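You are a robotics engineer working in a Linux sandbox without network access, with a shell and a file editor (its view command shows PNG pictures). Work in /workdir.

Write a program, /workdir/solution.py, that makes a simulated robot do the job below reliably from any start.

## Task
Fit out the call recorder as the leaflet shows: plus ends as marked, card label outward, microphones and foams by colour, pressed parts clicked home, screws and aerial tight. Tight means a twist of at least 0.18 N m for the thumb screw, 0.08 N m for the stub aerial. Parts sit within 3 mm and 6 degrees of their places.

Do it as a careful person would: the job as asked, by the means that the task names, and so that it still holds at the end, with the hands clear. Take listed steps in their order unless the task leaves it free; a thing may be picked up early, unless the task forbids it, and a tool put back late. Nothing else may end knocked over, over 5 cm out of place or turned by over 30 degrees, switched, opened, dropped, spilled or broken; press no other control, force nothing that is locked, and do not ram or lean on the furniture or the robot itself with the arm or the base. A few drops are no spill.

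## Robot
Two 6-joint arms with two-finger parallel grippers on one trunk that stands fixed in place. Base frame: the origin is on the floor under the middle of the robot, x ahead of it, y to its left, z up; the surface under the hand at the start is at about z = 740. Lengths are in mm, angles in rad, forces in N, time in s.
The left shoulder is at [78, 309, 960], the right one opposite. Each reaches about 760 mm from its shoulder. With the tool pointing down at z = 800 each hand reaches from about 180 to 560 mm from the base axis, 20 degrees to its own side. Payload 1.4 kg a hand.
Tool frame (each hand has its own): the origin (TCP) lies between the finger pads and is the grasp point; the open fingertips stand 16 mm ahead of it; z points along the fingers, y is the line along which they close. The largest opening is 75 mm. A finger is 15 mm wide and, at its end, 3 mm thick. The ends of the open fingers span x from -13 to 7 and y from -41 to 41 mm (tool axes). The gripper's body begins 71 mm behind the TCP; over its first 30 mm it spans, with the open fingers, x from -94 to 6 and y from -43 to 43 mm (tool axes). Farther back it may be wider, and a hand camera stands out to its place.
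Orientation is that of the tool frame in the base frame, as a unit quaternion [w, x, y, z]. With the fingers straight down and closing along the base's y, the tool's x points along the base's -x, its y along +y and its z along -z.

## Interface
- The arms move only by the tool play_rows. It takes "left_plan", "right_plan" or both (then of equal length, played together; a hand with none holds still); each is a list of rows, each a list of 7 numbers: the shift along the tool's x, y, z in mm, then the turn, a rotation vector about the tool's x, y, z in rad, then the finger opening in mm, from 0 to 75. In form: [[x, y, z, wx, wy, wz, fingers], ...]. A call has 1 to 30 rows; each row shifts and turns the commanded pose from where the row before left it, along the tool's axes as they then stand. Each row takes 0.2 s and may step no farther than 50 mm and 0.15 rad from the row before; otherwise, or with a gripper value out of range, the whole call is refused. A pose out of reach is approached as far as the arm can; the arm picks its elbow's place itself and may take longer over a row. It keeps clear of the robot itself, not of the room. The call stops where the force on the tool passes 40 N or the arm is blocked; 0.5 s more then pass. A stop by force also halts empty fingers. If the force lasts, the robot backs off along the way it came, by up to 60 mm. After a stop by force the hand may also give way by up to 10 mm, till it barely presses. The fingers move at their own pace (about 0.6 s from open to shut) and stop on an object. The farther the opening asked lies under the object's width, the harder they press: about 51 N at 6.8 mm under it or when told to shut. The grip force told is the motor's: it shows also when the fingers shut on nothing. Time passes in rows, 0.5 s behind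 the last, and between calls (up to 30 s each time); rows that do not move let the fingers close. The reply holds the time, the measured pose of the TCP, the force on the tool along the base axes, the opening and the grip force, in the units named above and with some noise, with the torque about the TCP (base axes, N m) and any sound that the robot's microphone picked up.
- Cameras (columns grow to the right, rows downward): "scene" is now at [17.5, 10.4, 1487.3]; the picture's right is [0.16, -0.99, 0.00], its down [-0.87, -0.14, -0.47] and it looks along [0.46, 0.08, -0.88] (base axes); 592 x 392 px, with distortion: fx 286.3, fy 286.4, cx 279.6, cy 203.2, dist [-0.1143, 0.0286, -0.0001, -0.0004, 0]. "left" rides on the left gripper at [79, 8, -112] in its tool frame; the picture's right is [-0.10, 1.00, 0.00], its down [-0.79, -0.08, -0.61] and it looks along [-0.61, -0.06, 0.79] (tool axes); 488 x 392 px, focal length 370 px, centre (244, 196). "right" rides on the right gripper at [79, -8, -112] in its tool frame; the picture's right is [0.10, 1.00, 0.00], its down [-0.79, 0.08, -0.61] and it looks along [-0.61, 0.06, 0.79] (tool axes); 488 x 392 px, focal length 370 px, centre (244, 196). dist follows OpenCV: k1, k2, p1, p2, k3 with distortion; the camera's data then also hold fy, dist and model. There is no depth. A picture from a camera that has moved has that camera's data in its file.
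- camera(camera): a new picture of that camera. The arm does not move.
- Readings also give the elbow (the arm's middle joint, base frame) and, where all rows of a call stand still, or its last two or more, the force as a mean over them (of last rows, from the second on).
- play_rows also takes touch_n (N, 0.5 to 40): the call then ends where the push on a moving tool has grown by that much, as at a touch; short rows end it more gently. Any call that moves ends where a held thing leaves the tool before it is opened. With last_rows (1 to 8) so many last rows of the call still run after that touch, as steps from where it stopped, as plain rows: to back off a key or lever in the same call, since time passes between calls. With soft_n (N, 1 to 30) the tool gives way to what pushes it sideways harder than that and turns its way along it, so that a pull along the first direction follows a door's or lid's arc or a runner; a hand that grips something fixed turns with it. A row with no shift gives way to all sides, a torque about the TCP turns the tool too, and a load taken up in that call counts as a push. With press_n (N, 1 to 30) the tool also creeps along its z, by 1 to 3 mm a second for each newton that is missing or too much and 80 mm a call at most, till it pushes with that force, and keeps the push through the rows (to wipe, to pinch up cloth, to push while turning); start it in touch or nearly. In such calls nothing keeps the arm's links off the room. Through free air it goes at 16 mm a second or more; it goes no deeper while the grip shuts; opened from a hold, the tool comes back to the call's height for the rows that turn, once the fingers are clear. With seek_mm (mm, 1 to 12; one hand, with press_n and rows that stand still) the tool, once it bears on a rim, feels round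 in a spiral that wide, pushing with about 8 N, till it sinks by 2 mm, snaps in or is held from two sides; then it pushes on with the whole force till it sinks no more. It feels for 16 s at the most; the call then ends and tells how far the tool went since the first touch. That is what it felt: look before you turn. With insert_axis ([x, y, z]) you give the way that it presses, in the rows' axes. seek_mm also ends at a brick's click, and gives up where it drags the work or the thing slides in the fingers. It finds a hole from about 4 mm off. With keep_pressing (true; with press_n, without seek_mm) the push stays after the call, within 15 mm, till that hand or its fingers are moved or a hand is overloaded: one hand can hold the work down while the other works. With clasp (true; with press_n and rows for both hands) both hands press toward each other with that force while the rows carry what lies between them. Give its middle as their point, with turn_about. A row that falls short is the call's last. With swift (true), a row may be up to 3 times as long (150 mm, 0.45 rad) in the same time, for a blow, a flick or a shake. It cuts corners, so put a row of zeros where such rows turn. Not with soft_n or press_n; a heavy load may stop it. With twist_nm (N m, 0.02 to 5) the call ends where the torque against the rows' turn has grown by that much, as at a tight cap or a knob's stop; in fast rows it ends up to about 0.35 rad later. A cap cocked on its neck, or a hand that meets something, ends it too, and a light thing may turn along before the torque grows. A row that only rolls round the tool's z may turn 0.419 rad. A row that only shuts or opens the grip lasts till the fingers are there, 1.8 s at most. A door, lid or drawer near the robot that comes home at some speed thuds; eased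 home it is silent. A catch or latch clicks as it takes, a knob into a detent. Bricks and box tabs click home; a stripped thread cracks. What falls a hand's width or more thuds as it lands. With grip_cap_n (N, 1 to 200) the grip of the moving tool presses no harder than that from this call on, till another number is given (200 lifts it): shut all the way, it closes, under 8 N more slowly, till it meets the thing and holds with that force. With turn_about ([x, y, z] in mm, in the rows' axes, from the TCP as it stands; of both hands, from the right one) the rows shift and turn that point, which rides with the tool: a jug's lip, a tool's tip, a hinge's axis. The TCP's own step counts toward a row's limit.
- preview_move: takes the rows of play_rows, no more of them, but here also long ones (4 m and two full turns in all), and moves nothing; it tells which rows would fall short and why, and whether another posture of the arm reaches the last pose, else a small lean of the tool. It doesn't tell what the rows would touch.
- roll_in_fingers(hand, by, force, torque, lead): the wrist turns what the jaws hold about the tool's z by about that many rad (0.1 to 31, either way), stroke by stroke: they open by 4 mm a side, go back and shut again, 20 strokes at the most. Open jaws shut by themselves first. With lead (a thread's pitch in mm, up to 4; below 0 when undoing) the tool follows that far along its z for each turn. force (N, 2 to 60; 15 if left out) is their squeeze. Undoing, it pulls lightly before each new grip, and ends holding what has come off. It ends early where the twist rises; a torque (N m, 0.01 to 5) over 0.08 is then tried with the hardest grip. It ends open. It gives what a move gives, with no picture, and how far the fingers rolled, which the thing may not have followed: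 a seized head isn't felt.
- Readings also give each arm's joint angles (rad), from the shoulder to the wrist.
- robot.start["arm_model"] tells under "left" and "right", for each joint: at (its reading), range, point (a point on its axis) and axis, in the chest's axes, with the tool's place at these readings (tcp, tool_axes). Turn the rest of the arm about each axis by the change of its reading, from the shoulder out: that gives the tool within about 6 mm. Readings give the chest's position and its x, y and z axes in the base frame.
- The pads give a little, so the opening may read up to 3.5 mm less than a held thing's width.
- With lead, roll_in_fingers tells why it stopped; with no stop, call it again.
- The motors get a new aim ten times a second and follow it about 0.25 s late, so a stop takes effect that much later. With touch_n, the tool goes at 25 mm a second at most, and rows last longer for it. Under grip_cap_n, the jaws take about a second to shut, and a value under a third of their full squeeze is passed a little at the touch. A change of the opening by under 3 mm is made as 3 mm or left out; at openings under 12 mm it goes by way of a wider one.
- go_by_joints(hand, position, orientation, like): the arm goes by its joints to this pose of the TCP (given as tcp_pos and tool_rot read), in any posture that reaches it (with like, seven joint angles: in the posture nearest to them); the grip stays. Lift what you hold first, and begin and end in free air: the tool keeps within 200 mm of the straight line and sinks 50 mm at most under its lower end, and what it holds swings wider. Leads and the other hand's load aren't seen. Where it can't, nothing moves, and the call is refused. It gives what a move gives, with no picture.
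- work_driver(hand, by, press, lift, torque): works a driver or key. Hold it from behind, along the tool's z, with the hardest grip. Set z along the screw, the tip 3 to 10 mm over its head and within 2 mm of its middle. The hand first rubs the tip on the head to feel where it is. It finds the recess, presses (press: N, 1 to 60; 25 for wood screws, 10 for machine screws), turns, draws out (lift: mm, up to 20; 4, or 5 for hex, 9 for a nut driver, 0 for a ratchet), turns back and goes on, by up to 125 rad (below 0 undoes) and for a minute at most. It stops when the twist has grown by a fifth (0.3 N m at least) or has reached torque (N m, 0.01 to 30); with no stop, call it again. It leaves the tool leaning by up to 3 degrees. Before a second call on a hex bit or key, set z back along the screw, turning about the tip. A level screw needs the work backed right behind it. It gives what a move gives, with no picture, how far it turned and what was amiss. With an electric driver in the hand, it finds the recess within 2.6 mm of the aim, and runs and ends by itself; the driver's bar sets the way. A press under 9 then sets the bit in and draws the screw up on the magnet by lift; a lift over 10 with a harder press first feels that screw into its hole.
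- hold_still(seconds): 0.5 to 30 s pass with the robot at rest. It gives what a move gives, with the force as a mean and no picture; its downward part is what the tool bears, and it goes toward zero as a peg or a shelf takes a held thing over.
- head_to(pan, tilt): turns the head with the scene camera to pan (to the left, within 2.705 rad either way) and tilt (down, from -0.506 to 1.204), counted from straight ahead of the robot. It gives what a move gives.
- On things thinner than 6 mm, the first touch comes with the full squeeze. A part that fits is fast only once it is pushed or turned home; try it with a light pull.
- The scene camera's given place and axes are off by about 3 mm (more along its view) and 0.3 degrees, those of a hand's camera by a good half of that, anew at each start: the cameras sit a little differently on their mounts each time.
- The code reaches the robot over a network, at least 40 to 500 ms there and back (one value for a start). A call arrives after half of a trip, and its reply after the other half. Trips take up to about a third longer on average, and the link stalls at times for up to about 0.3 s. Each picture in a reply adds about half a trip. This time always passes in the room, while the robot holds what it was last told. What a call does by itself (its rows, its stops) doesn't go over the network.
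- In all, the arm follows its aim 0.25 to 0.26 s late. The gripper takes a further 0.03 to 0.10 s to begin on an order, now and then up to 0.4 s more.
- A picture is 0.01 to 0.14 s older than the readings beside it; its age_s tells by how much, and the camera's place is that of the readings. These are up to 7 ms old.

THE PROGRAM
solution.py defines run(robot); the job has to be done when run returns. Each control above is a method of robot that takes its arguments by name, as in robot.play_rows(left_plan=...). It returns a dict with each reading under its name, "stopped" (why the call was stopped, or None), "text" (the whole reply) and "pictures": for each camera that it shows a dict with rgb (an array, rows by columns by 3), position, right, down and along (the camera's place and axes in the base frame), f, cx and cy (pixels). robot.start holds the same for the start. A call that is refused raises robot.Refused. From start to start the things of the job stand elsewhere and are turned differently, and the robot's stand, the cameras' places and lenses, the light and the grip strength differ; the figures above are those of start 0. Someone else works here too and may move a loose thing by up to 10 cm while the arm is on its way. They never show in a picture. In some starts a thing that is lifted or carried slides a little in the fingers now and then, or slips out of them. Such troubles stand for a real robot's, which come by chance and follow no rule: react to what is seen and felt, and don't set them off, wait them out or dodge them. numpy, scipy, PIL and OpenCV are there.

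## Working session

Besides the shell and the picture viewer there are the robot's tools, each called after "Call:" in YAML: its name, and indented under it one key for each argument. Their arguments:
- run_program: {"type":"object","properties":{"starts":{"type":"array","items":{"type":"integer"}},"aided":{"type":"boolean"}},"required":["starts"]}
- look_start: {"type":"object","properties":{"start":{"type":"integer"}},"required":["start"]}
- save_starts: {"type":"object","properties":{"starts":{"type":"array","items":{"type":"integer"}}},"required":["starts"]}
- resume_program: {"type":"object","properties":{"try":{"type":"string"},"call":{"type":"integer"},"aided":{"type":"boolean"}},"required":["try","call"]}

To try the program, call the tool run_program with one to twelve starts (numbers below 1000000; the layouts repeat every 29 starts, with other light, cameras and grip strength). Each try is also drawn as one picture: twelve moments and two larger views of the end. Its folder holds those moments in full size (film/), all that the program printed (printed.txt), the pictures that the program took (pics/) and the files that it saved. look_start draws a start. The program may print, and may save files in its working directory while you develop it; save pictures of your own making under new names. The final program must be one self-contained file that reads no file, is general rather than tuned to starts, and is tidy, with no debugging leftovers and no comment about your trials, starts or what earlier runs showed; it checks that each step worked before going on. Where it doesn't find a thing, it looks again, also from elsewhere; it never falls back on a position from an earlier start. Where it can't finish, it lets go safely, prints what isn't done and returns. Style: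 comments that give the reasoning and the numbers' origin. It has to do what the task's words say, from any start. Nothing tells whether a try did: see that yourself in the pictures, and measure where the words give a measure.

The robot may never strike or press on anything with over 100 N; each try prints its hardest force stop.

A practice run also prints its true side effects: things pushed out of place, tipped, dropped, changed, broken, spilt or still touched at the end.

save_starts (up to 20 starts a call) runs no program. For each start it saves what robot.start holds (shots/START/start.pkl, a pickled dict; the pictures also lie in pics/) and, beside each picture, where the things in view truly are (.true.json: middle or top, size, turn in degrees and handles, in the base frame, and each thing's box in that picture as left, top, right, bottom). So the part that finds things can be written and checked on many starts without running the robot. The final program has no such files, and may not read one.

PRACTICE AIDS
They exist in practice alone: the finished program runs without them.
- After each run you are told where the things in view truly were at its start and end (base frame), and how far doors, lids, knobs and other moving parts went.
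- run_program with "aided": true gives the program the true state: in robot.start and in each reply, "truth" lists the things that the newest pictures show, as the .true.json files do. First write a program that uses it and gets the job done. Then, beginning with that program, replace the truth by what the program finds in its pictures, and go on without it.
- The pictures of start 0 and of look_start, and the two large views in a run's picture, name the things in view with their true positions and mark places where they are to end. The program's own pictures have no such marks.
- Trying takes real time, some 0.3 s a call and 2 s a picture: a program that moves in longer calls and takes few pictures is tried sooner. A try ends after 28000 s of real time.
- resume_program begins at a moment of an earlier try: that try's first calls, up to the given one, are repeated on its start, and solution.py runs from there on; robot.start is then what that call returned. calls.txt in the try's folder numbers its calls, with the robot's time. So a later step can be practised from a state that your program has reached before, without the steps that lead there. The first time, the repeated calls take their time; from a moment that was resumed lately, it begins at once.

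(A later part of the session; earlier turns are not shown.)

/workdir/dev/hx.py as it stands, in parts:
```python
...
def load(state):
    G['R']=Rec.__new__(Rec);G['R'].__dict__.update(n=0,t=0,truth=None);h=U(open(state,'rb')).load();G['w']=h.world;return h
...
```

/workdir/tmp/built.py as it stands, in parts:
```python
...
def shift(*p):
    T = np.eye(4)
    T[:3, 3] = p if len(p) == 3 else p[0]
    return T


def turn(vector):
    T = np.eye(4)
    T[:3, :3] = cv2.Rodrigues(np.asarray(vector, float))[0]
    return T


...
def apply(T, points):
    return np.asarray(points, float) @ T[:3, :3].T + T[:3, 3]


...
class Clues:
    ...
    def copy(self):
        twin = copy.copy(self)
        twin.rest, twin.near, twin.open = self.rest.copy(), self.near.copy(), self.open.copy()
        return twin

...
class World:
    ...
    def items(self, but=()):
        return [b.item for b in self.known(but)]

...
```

View /workdir/runs/043_start1034/film.png

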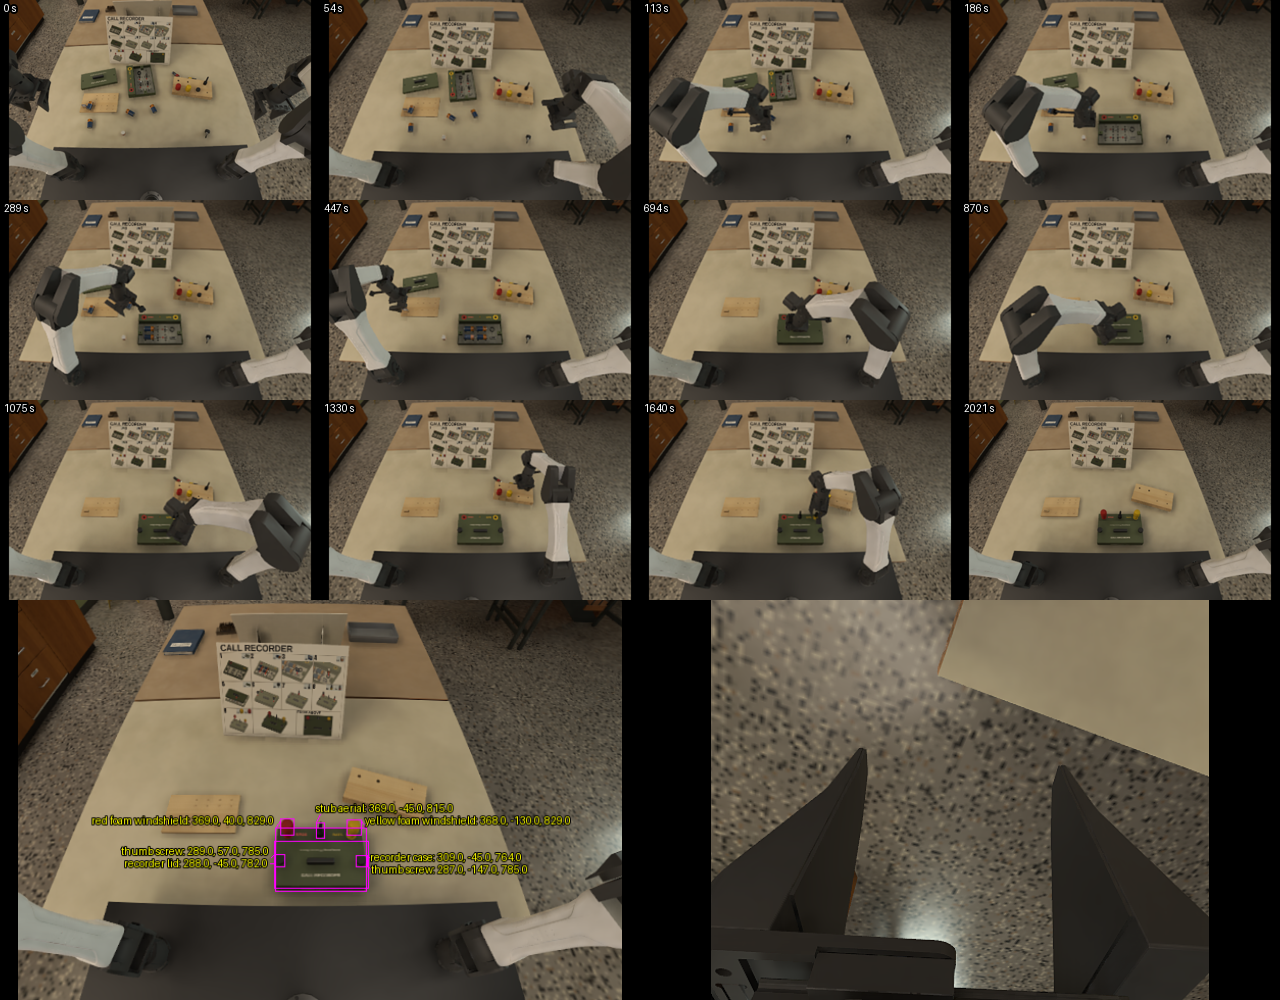

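```bash
cd /workdir && cmp solution.py tmp/final_043.py && echo same && wc -l solution.py && python -m py_compile solution.py && echo compiled; cat tmp/inside.py; ls; ls -d */043* 2>/dev/null; ls tries 2>/dev/null | tail -20
```

```text
same
2884 solution.py
compiled
import sys,glob,json,cv2,numpy as np
sys.path.insert(0,'/workdir'); import solution as S
END={1025:(302,-48,-90),1026:(302,-50,-90),1027:(350,-96,166),1028:(338,-138,164),1029:(375,-120,165),1030:(376,-6,60),1031:(370,81,180),1032:(405,-202,162),1033:(303,1,-90),1034:(309,-45,-90),1035:(313,-29,90),1036:(348,-53,0)}
tiles=[]
for s,(x,y,a) in END.items():
    T=S.shift(x,y,740)@S.turn(np.radians(a)*S.Z); cand=[]
    for f in sorted(glob.glob(f'runs/043_start{s}/pics/*.png'),key=lambda f:int(f.split('/')[-1].split('_')[0])):
        if 'scene' in f: continue
        c=json.load(open(f[:-3]+'json')); p=np.array(c['position'])
        d=S.apply(T,np.array([*S.RING,22.]))-p; z=d@c['along']
        if z<60 or z>260: continue
        u,v=int(c['cx']+c['f']*(d@c['right'])/z),int(c['cy']+c['f']*(d@c['down'])/z)
        if not(130<u<360 and 40<v<300): continue
        im=cv2.imread(f); w=im[max(v-60,0):v+60,u-60:u+60].astype(int)
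        orange=((w[...,2]>1.35*w[...,1])&(w[...,1]>1.4*w[...,0])&(w[...,2]>90)).sum()
        if orange>60: cand.append((f,orange))
    print(s,[(f.split('/')[-1],o) for f,o in cand[-4:]])
    im=cv2.imread(cand[-1][0]) if cand else np.zeros((392,488,3),np.uint8)
    cv2.putText(im,str(s),(5,25),0,0.8,(255,255,255),2); tiles.append(im)
cv2.imwrite('tmp/a.png',np.vstack([np.hstack(tiles[i:i+4]) for i in (0,4,8)]))
__pycache__
dev
pics
runs
shots
solution.py
start0
tmp
runs/043_start1025
runs/043_start1026
runs/043_start1027
runs/043_start1028
runs/043_start1029
runs/043_start1030
runs/043_start1031
runs/043_start1032
runs/043_start1033
runs/043_start1034
runs/043_start1035
runs/043_start1036
```

```bash
cd /workdir && ls runs/043_start1025; echo; cat runs/043_start1025/printed.txt; echo; ls runs/043_start1025/film; ls runs/043_start1025/pics | grep png | wc -l; head -5 runs/043_start1025/calls.txt; wc -l runs/043_start10*/calls.txt; for s in $(seq 1025 1036); do echo "== $s"; cat runs/043_start$s/printed.txt; done
```

```text
calls.txt
film
film.png
pics
printed.txt
solution.py

The recorder is fitted out.

00_0s.png
01_58s.png
02_113s.png
03_186s.png
04_290s.png
05_447s.png
06_695s.png
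07_856s.png
08_1058s.png
09_1306s.png
10_1614s.png
11_1915s.png
152
1 0.9 s go_by_joints
2 1.6 s go_by_joints
3 7.1 s play_rows
4 9.9 s play_rows
5 11.1 s head_to
  1107 runs/043_start1025/calls.txt
  1208 runs/043_start1026/calls.txt
  1366 runs/043_start1027/calls.txt
  1276 runs/043_start1028/calls.txt
  1392 runs/043_start1029/calls.txt
  1041 runs/043_start1030/calls.txt
  1292 runs/043_start1031/calls.txt
  1357 runs/043_start1032/calls.txt
  1324 runs/043_start1033/calls.txt
  1117 runs/043_start1034/calls.txt
  1141 runs/043_start1035/calls.txt
  1180 runs/043_start1036/calls.txt
 14801 total
== 1025
The recorder is fitted out.
== 1026
Trying again: stopped in row 29 (left hand): the held thing left the tool; the commanded pose is now the measured one
Trying again: stopped in row 23 (left hand): the held thing left the tool; the commanded pose is now the measured one
Trying again: stopped in row 18 (left hand): the held thing left the tool; the commanded pose is now the measured one
Trying again: stopped in row 1 (right hand): the held thing left the tool; the commanded pose is now the measured one
Trying again: there is no room for the hand
The recorder is fitted out.
== 1027
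Trying again: the fingers did not get round the screw 1
Trying again: the screw 1 did not find its way in
Trying again: the screw 1 did not find its way in
Trying again: the red microphone is not where it was
The recorder is fitted out.
== 1028
Trying again: the fingers did not get round the cell 4
Trying again: the card has missed its slot
Trying again: the fingers shut to 31.4 mm on the aerial
Trying again: the red microphone did not find its way in
The recorder is fitted out.
== 1029
Trying again: the cell 1 is not where it was
Trying again: the cell 3 or the case is not where it was
Trying again: the cell 3 did not go down into its place
Trying again: the drier did not find its way in
Trying again: stopped in row 27 (left hand): the held thing left the tool; the commanded pose is now the measured one
The recorder is fitted out.
== 1030
The recorder is fitted out.
== 1031
Trying again: the drier did not find its way in
Trying again: the drier did not find its way in
Trying again: stopped in row 10 (left hand): the held thing left the tool; the commanded pose is now the measured one
The recorder is fitted out.
== 1032
Trying again: stopped in row 26 (right hand): the held thing left the tool; the commanded pose is now the measured one
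Trying again: stopped in row 19 (right hand): the held thing left the tool; the commanded pose is now the measured one
Trying again: the fingers shut to 24.8 mm on the red microphone
The recorder is fitted out.
== 1033
Trying again: the fingers shut to 51.5 mm on the cell 2
Trying again: stopped in row 30 (right hand): the held thing left the tool; the commanded pose is now the measured one
The recorder is fitted out.
== 1034
Trying again: the cell 3 is not where it was
Trying again: the yellow microphone is out of reach
The recorder is fitted out.
== 1035
Trying again: stopped in row 22 (right hand): the held thing left the tool; the commanded pose is now the measured one
Trying again: stopped in row 18 (right hand): the held thing left the tool; the commanded pose is now the measured one
The recorder is fitted out.
== 1036
Trying again: the card did not go down into its place
Trying again: the card has missed its slot
Trying again: the lid is not where it was
The recorder is fitted out.
```

```bash
cd /workdir && grep -n "^def \|^class \|^    def " solution.py | sed -n 1,260p
```

```text
19:def unit(v):
24:def norm(v):
28:def shift(*p):
34:def turn(vector):
40:def frame(x, z, origin):
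49:def inv(T):
56:def apply(T, points):
60:def rotvec(T):
64:def nudge(x):
71:def gap(A, B):
77:def about(point, x):
82:def lever(T, origin, point):
88:def circle(radius, centre, n=24):
93:def square(n):
98:class Mesh:
102:    def __init__(self):
107:    def face(self, points, colour, sure=True):
112:    def loft(self, rings, colours, sure=True):
124:    def box(self, xs, ys, zs, colour, sure=True):
128:    def lathe(self, profile, colours, centre=(0, 0), sure=True):
132:    def patch(self, xs, ys, z, colour, sure=True):
136:    def done(self, creases=False):
156:    def dots(self, step):
189:def slab(xs, ys, zs):
195:def drum(radius, zs, centre=(0, 0)):
200:class Kind:
204:    def __init__(self, mesh, solids, rests=((0, None),), turns=1, weight=0.0):
228:def make_case():
258:def make_lid():
270:def make_plank(length, width, height, fittings=()):
277:def make_leaflet():
290:def make_card():
299:def make_round(profile, colours, drums, rests, steel=None, twin=None):
310:def make_microphone(colour):
316:def make_foam(colour):
323:def dented(foam, opening):
354:def make_finger(s):
360:def make_cover(*box):
370:def hand_meshes(side, opening):
383:class View:
386:    def __init__(self, rgb, f, centre, pose):
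394:    def develop(self, gain):
398:    def pixels(self, local):
401:    def project(self, points):
404:    def rays(self, uv):
408:    def at_height(self, uv, z):
412:    def window(self, mesh, pose, margin):
419:def ahead(corners, depth):
430:class Drawing:
434:    def __init__(self, view, items, window=None):
451:    def add(self, mesh, local, owner):
485:    def read(self, layer, uv):
489:def pixel(image, uv):
494:def sample(image, uv):
499:def likeness(seen, wanted, level, shiny):
508:class Outline:
512:    def __init__(self, view, items, index, margin=12, most=450):
553:    def slide(self, reach, best=3):
569:    def search(self, reach):
585:    def offsets(self, local):
588:    def match(self, offsets, blur):
595:    def support(self, offsets):
604:def settle(outline, place, x, prior, blurs):
624:def fit(view, moving, others, centre, cov):
631:    def place(x):
634:    def outline(x, margin=12):
672:def misfit(rgb, paint, blur=0.06):
684:class Clues:
688:    def __init__(self, view, items, play):
698:    def explain(self, items, window=None):
711:    def copy(self):
716:    def maps(self, kind):
720:    def weigh(self, kind, maps, attitude, centres, stride=1):
764:def chain(q):
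775:def angles(T):
791:def slack(q):
796:def jacobian(frames, point):
802:def finger_balls():
821:def hand_balls(opening):
826:def moved(T, balls):
830:def read_pose(reply, name):
836:def camera_pose(picture):
840:def solids_of(kind, pose):
844:class Obstacles:
847:    def __init__(self, solids, balls=None):
854:    def distances(self, balls, far=30.0, table=True):
872:    def clearance(self, balls, **options):
876:class Belief:
880:    def __init__(self):
883:    def add(self, node, spread):
890:    def reset(self, slot, spread):
894:    def loosen(self, slot, spread):
897:    def update(self, A, S, x, C):
906:class Body:
910:    def __init__(self, belief, name, kind=None):
919:    def base(self):
923:    def pose(self):
927:    def centre(self):
931:    def item(self):
935:    def rides(self, other):
938:    def put(self, pose, spread, parent=None):
944:    def motion(self, point):
950:    def correct(self, x):
954:class Arm:
958:    def __init__(self, robot, belief, name):
978:    def start_anew(self):
982:    def correct(self, x):
986:    def motion(self, point):
992:    def take(self, reply):
999:    def weigh(self, q, read):
1015:    def frames(self, q):
1020:    def pose(self):
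1024:    def told(self):
1028:    def solve(self, T, margin=0.07):
1035:    def balls(self, q, hand, told=False):
1044:    def play(self, aims, **options):
1075:    def resync(self):
1087:    def sag(self, q):
1092:    def follow(self, path, rest=2, **options):
1102:    def step(self, joints, moves, rows=1):
1110:    def trim(self, tip, goal, within, tries=8, drift=(0, 0)):
1147:    def arc(self, tip):
1153:    def dip(self, tip, depth):
1157:    def unload(self):
1161:    def bear(self, tip, q, forces):
1169:    def line(self, T, step=15.0):
1177:    def set_grip(self, opening, **options):
1188:class World:
1191:    def __init__(self, robot):
1214:    def add(self, name, kind):
1219:    def known(self, but=()):
1222:    def items(self, but=()):
1225:    def other(self, arm):
1228:    def held(self, arm):
1231:    def inside(self, points):
1235:    def ground(self, points, but=()):
1247:    def possible(self, body, pose):
1260:    def measure_mount(self, arm, picture):
1281:    def look(self, carrier):
1292:    def view(self, carrier, picture):
1321:    def aim_view(self, view):
1324:    def balance(self, view):
1343:    def find_table(self, view, spots):
1355:    def doubt(self, view, body):
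1368:    def sight(self, view, body, moved_by=0.0, enough=0.42, guesses=()):
1413:    def realign(self, view, but):
1421:    def rests(self, view, screw):
1435:    def shares(self, view):
1447:    def review(self, view):
1469:    def lose(self, body):
1474:    def freedom(self, body):
1486:    def candidates(self, clues, body):
1531:    def search(self, view, bodies):
1561:    def read_lid(self, view):
1571:    def tell_planks(self, view):
1585:    def anchor(self, view, body, pose):
1602:class Grip:
1605:    def __init__(self, pose, width, cost=0.0, fits=True):
1612:def grips(point, width, slants, depths=(7,), cost=0.0, across=(0,), fits=True):
1619:def by_ends(length):
1625:def both(*degrees):
1653:class Stance:
1656:    def __init__(self, arm, grip, tool, swivel, cost):
1662:    def raised(self, height):
1666:def level(pose):
1671:class Planner:
1674:    def __init__(self, world):
1679:    def leeway(self, arm, q, hand, far):
1683:    def obstacles(self, but=(), arm=None, extra=()):
1690:    def riders(self, arm):
1695:    def stances(self, arm, body, pose, grip, obstacles, placing=False, swivels=(0,), strict=True):
1734:    def room(self, arm, stance, q, opening, obstacles):
1745:    def takes(self, body, but=(), strict=True):
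1757:    def ways_out(self, body, obstacles):
1777:    def rake(self, body, ways=None):
1811:    def route(self, arm, goal, room):
1844:class Trouble(Exception):
1848:class Hands:
1851:    def __init__(self, robot):
1862:    def park(self, arm):
1870:    def go(self, arm, path, rest=2, **options):
1876:    def travel(self, arm, goal, rest=2):
1886:    def glide(self, arm, T, step=10.0, rest=2):
1889:    def hover(self, stance, body):
1903:    def rise(self, arm, height=HOVER):
1910:    def recover(self):
1927:    def survey(self):
1956:    def face(self, point, arms, distance, along=np.zeros(3)):
1983:    def inspect(self, point):
1991:    def locate(self):
2016:    def look(self, arm, *bodies, slid=4.0, guesses=()):
2031:    def follow_up(self, body, stance):
2040:    def approach(self, body, stance):
2068:    def gripping(self, arm, body):
2074:    def shut(self, body, stance, force=200):
2086:    def pinch(self, arm, width):
2099:    def take(self, body, stance):
2113:    def lift(self, body, stance):
2129:    def placing(self, arm, goals):
2136:    def relax(self, arm):
2141:    def let_go(self, arm, opening, parent=None):
2151:    def draw_back(self, arm, body):
2159:    def set_down(self, arm, goal):
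2175:    def drag(self, body, ways=None):
2205:class Place:
2210:    def __init__(self, name, parts, host, local, entry, capture, loose, push=0.0, clicks=False, torque=0.0):
2225:    def pose(self):
2228:    def goals(self):
2233:    def miss(self, part):
2240:    def holds(self, part):
2250:class Aim:
2253:    def __init__(self, stance, part, place):
2259:    def tip(self):
2264:    def over(self):
2268:    def tool(self, height, aside=(0, 0)):
2271:    def trim(self, height, aside, within, **options):
2277:    def poise(self, height, aside):
2283:    def dip(self, height):
2286:    def probe(self, height):
2296:class Job(Hands):
2299:    def __init__(self, robot):
2318:    def puts(self, part, goals, keys):
2327:    def direct(self, part, place, takes, choosy=True):
2334:    def stops(self, part, tilts, avoid=()):
2353:    def detour(self, part, takes, place=None, avoid=()):
2374:    def relay(self, part, detour):
2382:    def put_aside(self, arm):
2393:    def unblock(self, part):
2405:    def shunt(self, part):
2427:    def fetch(self, parts, place):
2450:    def awkwardness(self, pose):
2464:    def card_cost(self, pose, takes):
2470:    def place_case(self):
2521:    def line_up(self, aim):
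2539:    def feel(self, aim, depth):
2584:    def thread(self, aim):
2611:    def study(self, place):
2629:    def seat(self, arm, place):
2661:    def press(self, arm, tip, most):
2672:    def press_home(self, arm, place, tip=None):
2677:    def tamp(self, part, place):
2694:    def sweep(self, arm, part, pose, grip):
2701:    def tighten(self, part, place):
2755:    def fit(self, arm, place):
2764:    def finish(self, part, place):
2778:    def check(self, part, place):
2796:    def advance(self, place):
2827:    def change_grip(self, arm):
2834:    def distrust(self, parts, place):
2842:    def persist(self, step, tries):
2857:    def tidy(self):
2866:    def prepare(self):
2871:    def work(self):
2883:def run(robot):
```

```bash
cd /workdir && sed -n 205,300p solution.py; sed -n 2296,2318p solution.py; sed -n 2755,2884p solution.py
```

```text
        self.mesh, self.solids, self.weight = mesh, solids, weight      # the weight in N, where it matters
        self.soft = False
        self.twin = None            # the turn end for end, where the thing then looks much the same
        self.turns = turns          # how often it looks the same in a full turn; 0 if round
        self.length = mesh.points[:, 2].max()
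        self.middle = np.array([0, 0, self.length / 2])
        self.size = np.linalg.norm(mesh.points - self.middle, axis=1).max()
        self.big = self.size > 100
        self.rests = [(tilt, self.length / 2 if height is None else height) for tilt, height in rests]
        self.tilts = [tilt for tilt, height in rests if tilt or height is None]       # those on a bare top
        self.dots = mesh.dots(self.size / (9 if self.big else 6.5))
        balls = []
        for pose, half, is_round in solids:
            r = min(half.min(), 14)
            lines = [np.linspace(r - h, h - r, int((h - r) / max(r, 8) + 1.8)) for h in half]
            points = np.stack(np.meshgrid(*lines), -1).reshape(-1, 3)
            if is_round:
                points = points[np.hypot(*points[:, :2].T) <= half[0] - r + 0.01] if r == half[0] else \
                    np.vstack([circle(half[0] - r, (0, 0, z), 8) for z in lines[2]])
            balls += [(*p, r) for p in apply(pose, points)]
        self.balls = np.array(balls)


def make_case():
    """The open tray with its fittings, and the deck along one side of it."""
    m = Mesh()
    m.box((-115, 115), (39.7, 81), (2.6, DECK), GREEN)
    m.loft([[(d - 115, d - 81, z), (115 - d, d - 81, z), (115 - d, 38.8 - d, z), (d - 115, 38.8 - d, z)]
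            for d, z in ((0, 2.6), (0, RIM), (2.8, RIM), (2.8, FLOOR))], [None, GREEN, GREEN, GREEN, GREY])
    m.lathe([(2.9, DECK), (2.9, 48)], [None, BRASS, BRASS], STUD)
    m.lathe([(12.9, FLOOR), (12.9, 15.3), (9.9, 15.3), (9.9, FLOOR + 0.1)], [None, BLACK, BLACK, BLACK, GREY], RING)
    m.box((51, 81), (-51.5, -40.5), (FLOOR, 19), GREY, sure=False)
    solids = [slab((-115, 115), (39.7, 81), (0, DECK)), slab((-115, 115), (-81, 39), (0, FLOOR)),
              slab((-115, 115), (-81, -78.2), (0, RIM)), slab((-115, 115), (36, 39), (0, RIM)),
              drum(3, (DECK, 49), STUD), drum(13, (FLOOR, 16), RING), slab((51, 81), (-51.5, -40.5), (FLOOR, 20))]
    for s, colour, boss, socket in zip((-1, 1), (RED, YELLOW), BOSSES, SOCKETS.values()):
        m.box((s * 92.15, s * 112.2), (-30.1, -11.9), (FLOOR, RIM + 0.3), GREEN)
        m.face(circle(3.07, (*boss, RIM + 0.4)), HOLE)
        m.face(circle(14, (*socket, DECK + 0.1), 32), colour)
        m.face(circle(6.1, (*socket, DECK + 0.2)), HOLE)
        solids += [slab((s * 112, s * 115), (-81, 39), (0, RIM)), slab((s * 92, s * 113), (-30, -12), (0, RIM))]
    for x, y in CRADLES:
        m.patch((x + 1.2, x + 12.2), (y - 2, y + 2), FLOOR + 0.1, RED)
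        m.patch((x + 4.7, x + 8.7), (y - 5.5, y + 5.5), FLOOR + 0.1, RED)
        for s in (-1, 1):
            m.box((x + s * 26, x + s * 29), (y - 7, y + 7), (FLOOR, 27.7), STEEL, sure=False)
            for t in (-1, 1):
                m.box((x + s * 16.85, x + s * 22.25), (y + t * 13.65, y + t * 15.65), (FLOOR, 21.1), BLACK)
            solids += [slab((x + s * 25, x + s * 29), (y - 7, y + 7), (FLOOR, 28)),
                       slab((x + s * 17, x + s * 22), (y - 15.6, y + 15.6), (FLOOR, 21))]
    return Kind(m.done(creases=True), solids, weight=8.5)


def make_lid():
    """A plate with a handle, and a hole for each screw."""
    m = Mesh()
    m.box((-115, 115), (-59.9, 59.9), (6, 22.8), GREEN)       # it stands on four tabs, 6 mm high
    m.loft([[(d - 35, d - 7, z), (35 - d, d - 7, z), (35 - d, 7 - d, z), (d - 35, 7 - d, z)]
            for d, z in ((0.3, 22.8), (0.3, 39.3), (1.7, 41))], [None, BLACK, BLACK, BLACK])       # the handle
    for x, _ in BOSSES:
        m.face(circle(3.5, (x, 0, 22.9)), HOLE)
    solids = [slab((-115, 115), (-60, 60), (0, 23)), slab((-35, 35), (-7, 7), (23, 41))]
    return Kind(m.done(creases=True), solids, weight=2.2)


def make_plank(length, width, height, fittings=()):
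    m, boxes = Mesh(), [((-length, length), (-width, width), (0, height)), *fittings]
    for box in boxes:
        m.box(*box, WOOD, sure=box is boxes[0])
    return Kind(m.done(creases=True), [slab(*box) for box in boxes], turns=2)


def make_leaflet():
    """An A3 sheet on a stand, leaning back by 33 degrees. It is known by its three darkest pictures."""
    lean, m, dark = turn(0.57 * Y), Mesh(), Mesh()
    m.face(apply(lean, [(0, 210, 2), (0, -210, 2), (0, -210, 301), (0, 210, 301)]), PAPER)
    for corners in ([(-77, 14), (-173, 14), (-173, 81), (-77, 81)], [(69, 42), (3, 14), (-19, 53), (45, 76)],
                    [(190, 136), (128, 112), (111, 135), (172, 159)]):
        for mesh in (m, dark):
            mesh.face(apply(lean, [(-0.3, y, z) for y, z in corners]), GREEN)
    kind = Kind(m.done(), [(lean @ shift(20, 0, 150), np.array([25, 212, 158]), False)])
    kind.dots = dark.done().dots(8)
    return kind


def make_card():
    """It stands on a short edge, with its label on one face."""
    m = Mesh()
    m.box((-11.95, 11.95), (-1, 1), (0, 32), BLUE)
    m.face([(-9.7, -1.1, 14.6), (9.7, -1.1, 14.6), (9.7, -1.1, 29.1), (-9.7, -1.1, 29.1)], WHITE)
    m.stub = 25     # seen on edge, only its 2 mm wide ends tell where it lies in its own plane
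    return Kind(m.done(), [slab((-12, 12), (-1.5, 1.5), (0, 32))])


def make_round(profile, colours, drums, rests, steel=None, twin=None):
    """A turned part, maybe with a steel end. Turned over about the height `twin`, it looks much the same."""
class Job(Hands):
    """Fits out the recorder."""

    def __init__(self, robot):
        super().__init__(robot)
        w = self.world
        self.origin = None      # where the block stood, if it has had to be moved
        # In the leaflet's order. A push fit takes 25 N at most.
        lying = turn(HALF * Y) @ shift(-CELL.middle)        # all four plus marks are on the cradles' +x side
        self.places = [Place("cell", w.cells, w.case, shift(*xy, 22) @ lying, 18, 2, 8, 32, True) for xy in CRADLES]
        self.places += [Place("card", [w.card], w.case, shift(*SLOT, FLOOR), 11, (4, 0.8), 5, 32, True),
                        Place("drier", [w.drier], w.case, shift(*RING, FLOOR), 9, 1.2, 0, 8),
                        Place("lid", [w.lid], w.case, shift(0, BOSSES[0][1], RIM - 6), 6, 1.2, 0, 12)]
        self.places += [Place("thumb screw", w.screws, w.lid, shift(x, 0, 0), 23, 1.6, 5.7, torque=0.18) for x, _ in BOSSES]
        self.places += [Place("aerial", [w.aerial], w.case, shift(*STUD, DECK), 9, 1.4, 3, torque=0.08)]
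        self.places += [Place(c + " microphone", [w.microphones[c]], w.case, shift(*xy, DECK - 12), 12, 1.8, 2, 32, True)
                        for c, xy in reversed(SOCKETS.items())]
        for colour, foam in w.foams.items():
            foam.perch = Place(colour + " foam", [foam], w.case, shift(*SOCKETS[colour], 69), 24, 2.2, 1.5, 32, True)
            self.places.append(foam.perch)

    # ---------------------------------------------------------- planning
    def puts(self, part, goals, keys):
    def fit(self, arm, place):
        """Sets the held part into its place, and presses it home if the hand stands upright."""
        part, arm.heard = self.world.held(arm), ""
        stance = self.seat(arm, place)
        if place.push and not part.kind.soft and arm.pose[2, 2] < -0.95:
            self.press_home(arm, place)
        place.felt |= "snap" in arm.heard
        self.let_go(arm, stance.opening, place.host)

    def finish(self, part, place):
        """Brings home a part that rests in the mouth of its place."""
        if place.torque:
            return self.tighten(part, place)
        if part.kind.soft:
            return self.tamp(part, place)
        upright = [s for s in self.planner.takes(part).values() if s.tool[2, 2] < -0.95 and s.grip.fits]
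        if not upright:
            raise Trouble(f"the hand can't stand over the {part.name}")
        stance = self.approach(part, min(upright, key=lambda s: s.cost + 30 * s.tool[2, 2]))
        self.take(part, stance)
        self.press_home(stance.arm, place)
        self.let_go(stance.arm, stance.opening, place.host)

    def check(self, part, place):
        """Counts a part as fitted if it has clicked, or is tight and looks so. Where only the pictures
        can tell, they must have shown it within narrower bounds; a part that should have clicked
        must also have had the full push twice."""
        if part is self.world.card and not place.felt:
            self.study(place)
        aside, high, angle = place.miss(part)
        if place.felt:
            home = place.clicks or (aside < 6 and -6 < high < 3 and angle < 0.2)
        else:
            home = (part.sure and aside < 3 and -4 < high < 2.5 and angle < (0.025 if part.kind.big else 0.11)
                    and not place.torque and place.pushes >= 2 * place.clicks)
        place.felt &= home
        if home:
            part.put(part.pose if part.kind.big else place.pose, np.repeat([0.3, 0.002], 3), place.host)
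            part.sure = part.fitted = True
            place.part = part

    def advance(self, place):
        """One step toward having a part fitted at this place. Returns whether it is."""
        world = self.world
        self.locate()
        arm = next((a for a in world.arms if world.held(a)), None)
        parts = [p for p in place.parts if p.known and not p.fitted]
        if not (parts and world.case.known):
            place.searches += 1
            for body in [world.case, *place.parts]:
                body.unseen |= place.searches < 3       # it may have been overlooked
            world.mirages.clear()       # or wrongly doubted
            raise Trouble(f"no {place.name} or no case is to be seen")
        part = world.held(arm) if arm else next((p for p in parts if place.holds(p)), None)
        if arm and (part not in parts or (place.misses > 2 and part is not world.card)):
            self.change_grip(arm)       # a card can't be taken off the table, so it stays in the hand
        elif arm:
            if part is world.card and place.misses:
                self.study(place)
            self.fit(arm, place)
            self.check(part, place)
        elif part:
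            self.finish(part, place)
            self.check(part, place)
        elif self.awkwardness(world.case.pose) < 8 or self.place_case():
            try:
                self.fetch(parts, place)
            except Trouble:
                self.distrust(parts, place)
                raise
        return place.part is not None

    def change_grip(self, arm):
        """Lays down a part that hasn't gone in. Next time, grips like this one are chosen less readily."""
        kind, used = self.world.held(arm).kind, self.grips[arm]
        self.put_aside(arm)
        for grip in GRIPS[kind]:
            grip.cost += max(4 - norm(gap(used.pose, grip.pose) * (0.2, 0.2, 0.2, 8, 8, 8)), 0)

    def distrust(self, parts, place):
        """What can't be taken time after time may be a shadow or a piece of something else: it is searched for elsewhere."""
        place.setbacks += 1
        for part in parts if place.setbacks % 4 == 0 else ():
            if not (part.kind.turns or part.parent in self.world.arms):
                self.world.mirages.append((part.kind, part.centre))
                self.world.lose(part)

    def persist(self, step, tries):
        """Repeats a step till it tells that it is done."""
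        troubled = False
        for _ in range(tries):
            try:
                if troubled:
                    self.recover()
                troubled = False
                if step():
                    return True
            except (Trouble, self.robot.Refused) as trouble:
                print("Trying again:", trouble)
                troubled = True
        return False

    def tidy(self):
        """Empties both hands and takes them out of the way."""
        self.recover()
        for arm in self.world.arms:
            if self.world.held(arm):
                self.put_aside(arm)
            self.park(arm)
        return True

    def prepare(self):
        """One step toward knowing where all things are and having the case within reach. Returns whether it is so."""
        self.locate()
        return self.world.case.known and self.place_case()

    def work(self):
        """The whole job. Each step builds on those before it, so the work ends at one that can't be done."""
        if self.persist(self.survey, 4):
            self.persist(self.prepare, 12)
            for place in self.places:
                if not self.persist(lambda: self.advance(place), 24):
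                    break
        self.persist(self.tidy, 4)
        undone = [place.name for place in self.places if place.part is None]
        print("Not fitted: " + ", ".join(undone) if undone else "The recorder is fitted out.")


def run(robot):
    Job(robot).work()
```

```bash
cd /workdir && cat > tmp/inside2.py <<'E'
import sys,glob,json,cv2,numpy as np
sys.path.insert(0,'/workdir'); import solution as S
END={1025:(302,-48,-90),1026:(302,-50,-90),1027:(350,-96,166),1028:(338,-138,164),1029:(375,-120,165),1030:(376,-6,60),1031:(370,81,180),1032:(405,-202,162),1033:(303,1,-90),1034:(309,-45,-90),1035:(313,-29,90),1036:(348,-53,0)}
for s,(x,y,a) in END.items():
    T=S.shift(x,y,740)@S.turn(np.radians(a)*S.Z); cand=[]
    for f in sorted(glob.glob(f'runs/043_start{s}/pics/*.png'),key=lambda f:int(f.split('/')[-1].split('_')[0])):
        if 'scene' in f: continue
        c=json.load(open(f[:-3]+'json')); p=np.array(c['position'])
        d=S.apply(T,np.array([*S.RING,22.]))-p; z=d@c['along']
        if z<60 or z>330: continue
        u,v=int(c['cx']+c['f']*(d@c['right'])/z),int(c['cy']+c['f']*(d@c['down'])/z)
        if not(60<u<430 and 20<v<370): continue
        im=cv2.imread(f); w=im[max(v-50,0):v+50,u-50:u+50].astype(int)
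        orange=((w[...,2]>1.35*w[...,1])&(w[...,1]>1.4*w[...,0])&(w[...,2]>90)).sum()
        if orange>40: cand.append((f.split('/')[-1][:-4],int(orange)))
    print(s,cand)
E
python tmp/inside2.py
```

```text
1025 [('090_left', 64), ('132_left', 60), ('169_left', 304), ('173_left', 380), ('189_left', 841), ('252_left', 178), ('267_left', 49), ('366_left', 251), ('1155_right', 130), ('1160_right', 154), ('1169_right', 179)]
1026 [('000_right', 578), ('061_left', 695), ('064_left', 84), ('066_left', 83), ('268_left', 260), ('286_left', 784), ('290_left', 862), ('303_left', 528), ('389_right', 689), ('401_right', 220), ('1229_right', 51), ('1240_right', 58), ('1262_right', 44)]
1027 [('000_left', 506), ('038_right', 137), ('042_right', 113), ('051_right', 174), ('075_left', 1445), ('078_left', 1756), ('087_left', 1930), ('089_left', 1864), ('430_left', 633), ('444_left', 176), ('446_left', 195), ('448_left', 215), ('1404_right', 72), ('1408_right', 69), ('1422_right', 57), ('1426_right', 326), ('1435_right', 338)]
1028 [('295_left', 381), ('299_left', 209), ('333_left', 281), ('337_left', 112), ('364_left', 223), ('391_right', 1136), ('395_right', 807), ('407_right', 815), ('1334_right', 42), ('1343_right', 41)]
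1029 [('181_right', 239), ('432_left', 269), ('436_left', 1053), ('530_left', 1071), ('534_left', 1086), ('600_left', 333), ('1416_right', 436), ('1420_right', 236), ('1426_right', 325), ('1428_right', 352), ('1437_right', 163), ('1446_right', 479), ('1450_right', 404), ('1459_right', 500)]
1030 [('238_left', 121), ('242_left', 168), ('257_left', 141), ('338_left', 328), ('342_left', 52), ('450_right', 276)]
1031 [('349_left', 486), ('353_left', 459), ('449_left', 688), ('454_left', 728), ('553_left', 697), ('555_left', 796), ('559_left', 502), ('1343_right', 280)]
1032 [('463_right', 451), ('467_right', 274)]
1033 [('356_left', 702), ('372_left', 318), ('441_left', 149), ('445_left', 179), ('459_left', 50), ('532_left', 590), ('536_left', 463), ('551_left', 92)]
1034 [('220_left', 208), ('234_left', 409), ('383_right', 446), ('996_left', 1804), ('1000_left', 2567), ('1166_right', 212)]
1035 [('369_left', 64), ('501_right', 109), ('505_right', 1253), ('516_right', 98), ('980_right', 150), ('984_right', 79), ('1173_right', 733), ('1177_right', 855), ('1183_right', 934), ('1192_right', 508)]
1036 [('050_left', 136), ('189_left', 707), ('208_left', 604), ('213_left', 457), ('227_left', 398), ('243_left', 155), ('248_left', 256), ('250_left', 278), ('294_left', 103), ('298_left', 285), ('329_left', 1169), ('331_left', 935), ('335_left', 2047), ('359_left', 115), ('406_left', 192), ('1232_left', 339), ('1241_left', 570), ('1243_left', 591)]
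```

```bash
cd /workdir && cat > tmp/inside3.py <<'E'
import cv2,numpy as np
P={1025:'366_left',1026:'401_right',1027:'448_left',1028:'407_right',1029:'600_left',1030:'450_right',1031:'559_left',1032:'467_right',1033:'551_left',1034:'383_right',1035:'516_right',1036:'406_left'}
t=[]
for s,p in P.items():
    im=cv2.imread(f'runs/043_start{s}/pics/{p}.png'); cv2.putText(im,f'{s} {p}',(5,25),0,0.7,(255,255,255),2); t.append(im)
cv2.imwrite('tmp/inside_a.png',np.vstack([np.hstack(t[i:i+4]) for i in (0,4,8)]))
E
python tmp/inside3.py
```

```text
(no output)
```

View /workdir/tmp/inside_a.png

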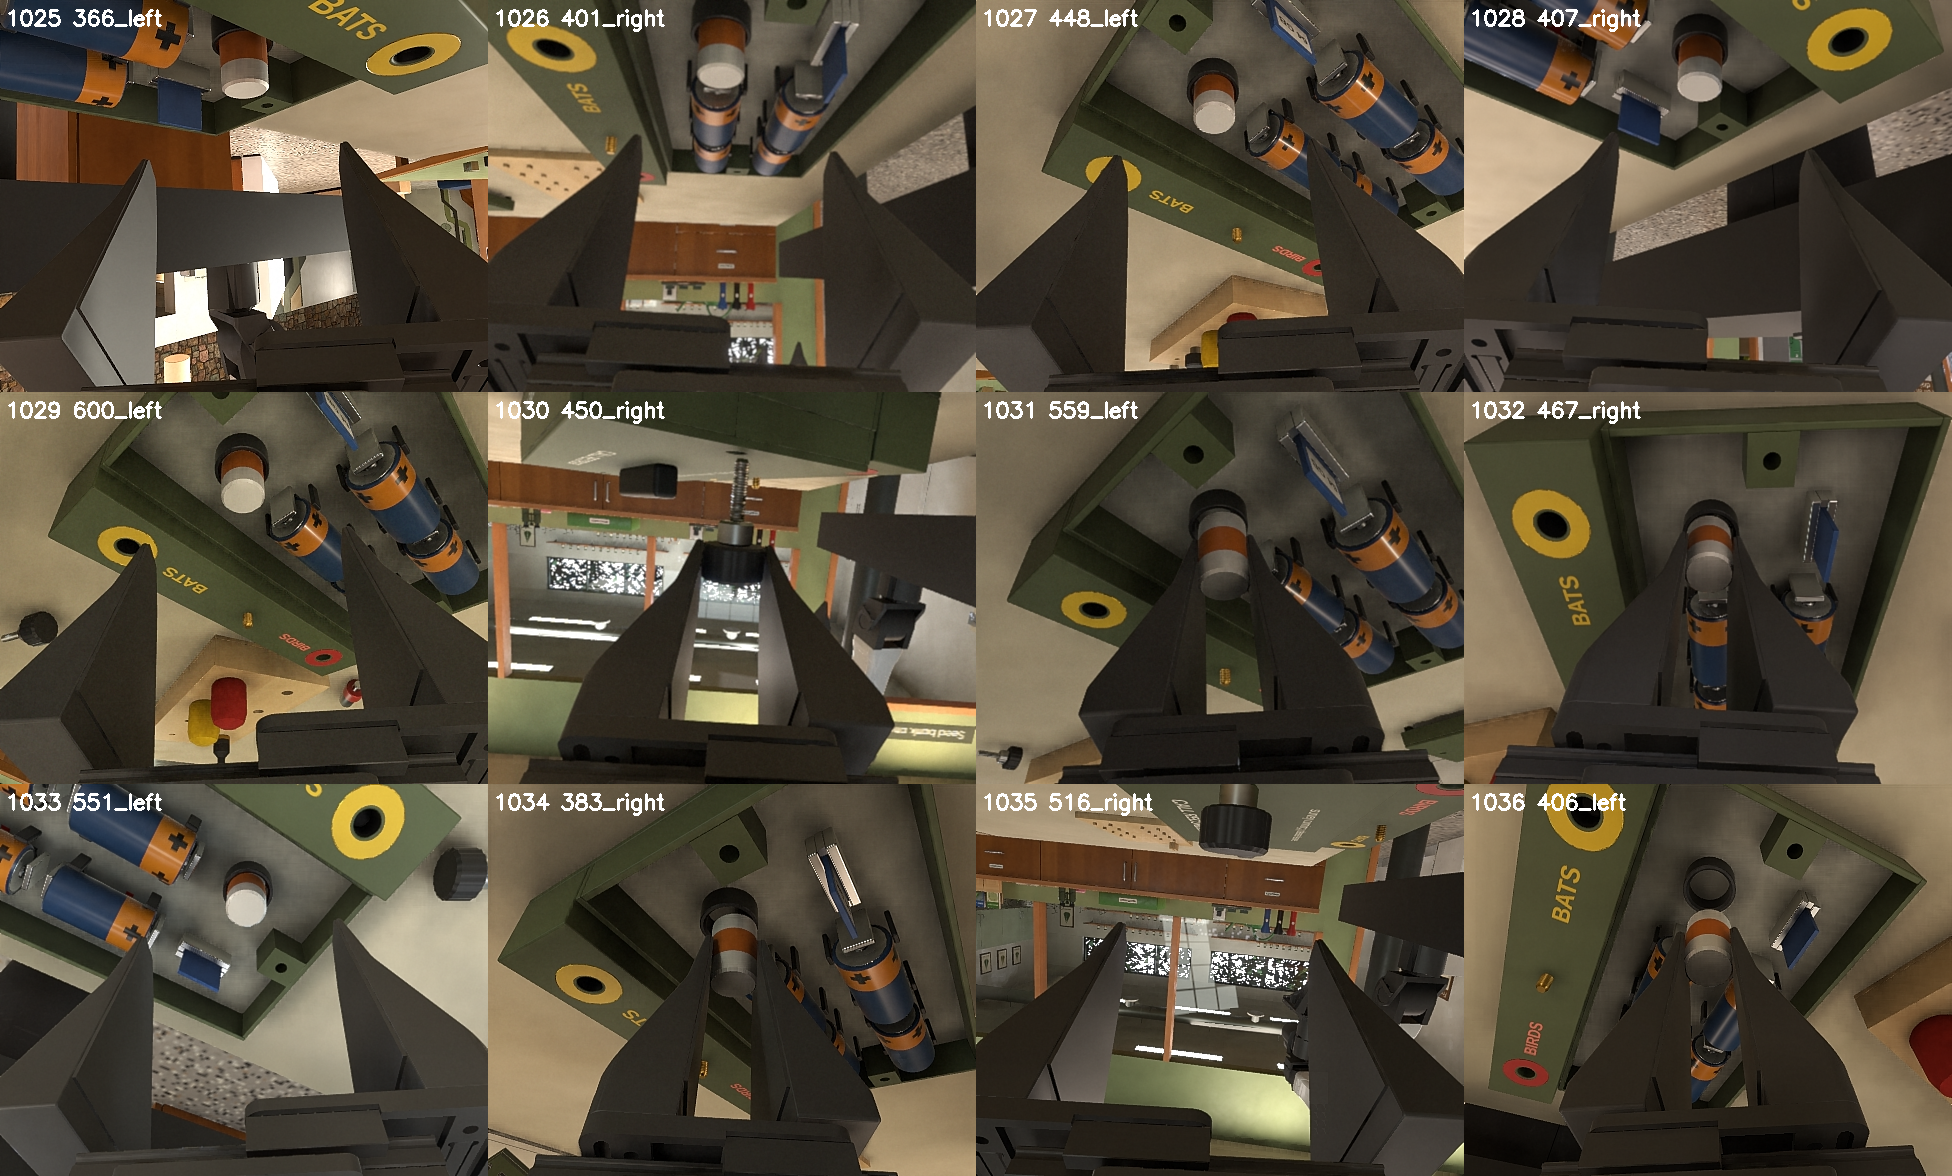

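```bash
cd /workdir && cat > tmp/inside4.py <<'E'
import cv2,numpy as np,glob
P={1030:338,1031:559,1032:467,1034:383,1035:369,1036:406}
rows=[]
for s,p in P.items():
    fs=sorted([f for f in glob.glob(f'runs/043_start{s}/pics/*.png') if 'scene' not in f],key=lambda f:int(f.split('/')[-1].split('_')[0]))
    fs=[f for f in fs if int(f.split('/')[-1].split('_')[0])>p][:4]
    t=[]
    for f in fs:
        im=cv2.imread(f)[:300]; im=im.copy(); cv2.putText(im,f'{s} {f.split("/")[-1][:-4]}',(5,290),0,0.7,(255,255,255),2); t.append(im)
    rows.append(np.hstack(t))
cv2.imwrite('tmp/inside_b.png',np.vstack(rows))
E
python tmp/inside4.py
```

```text
(no output)
```

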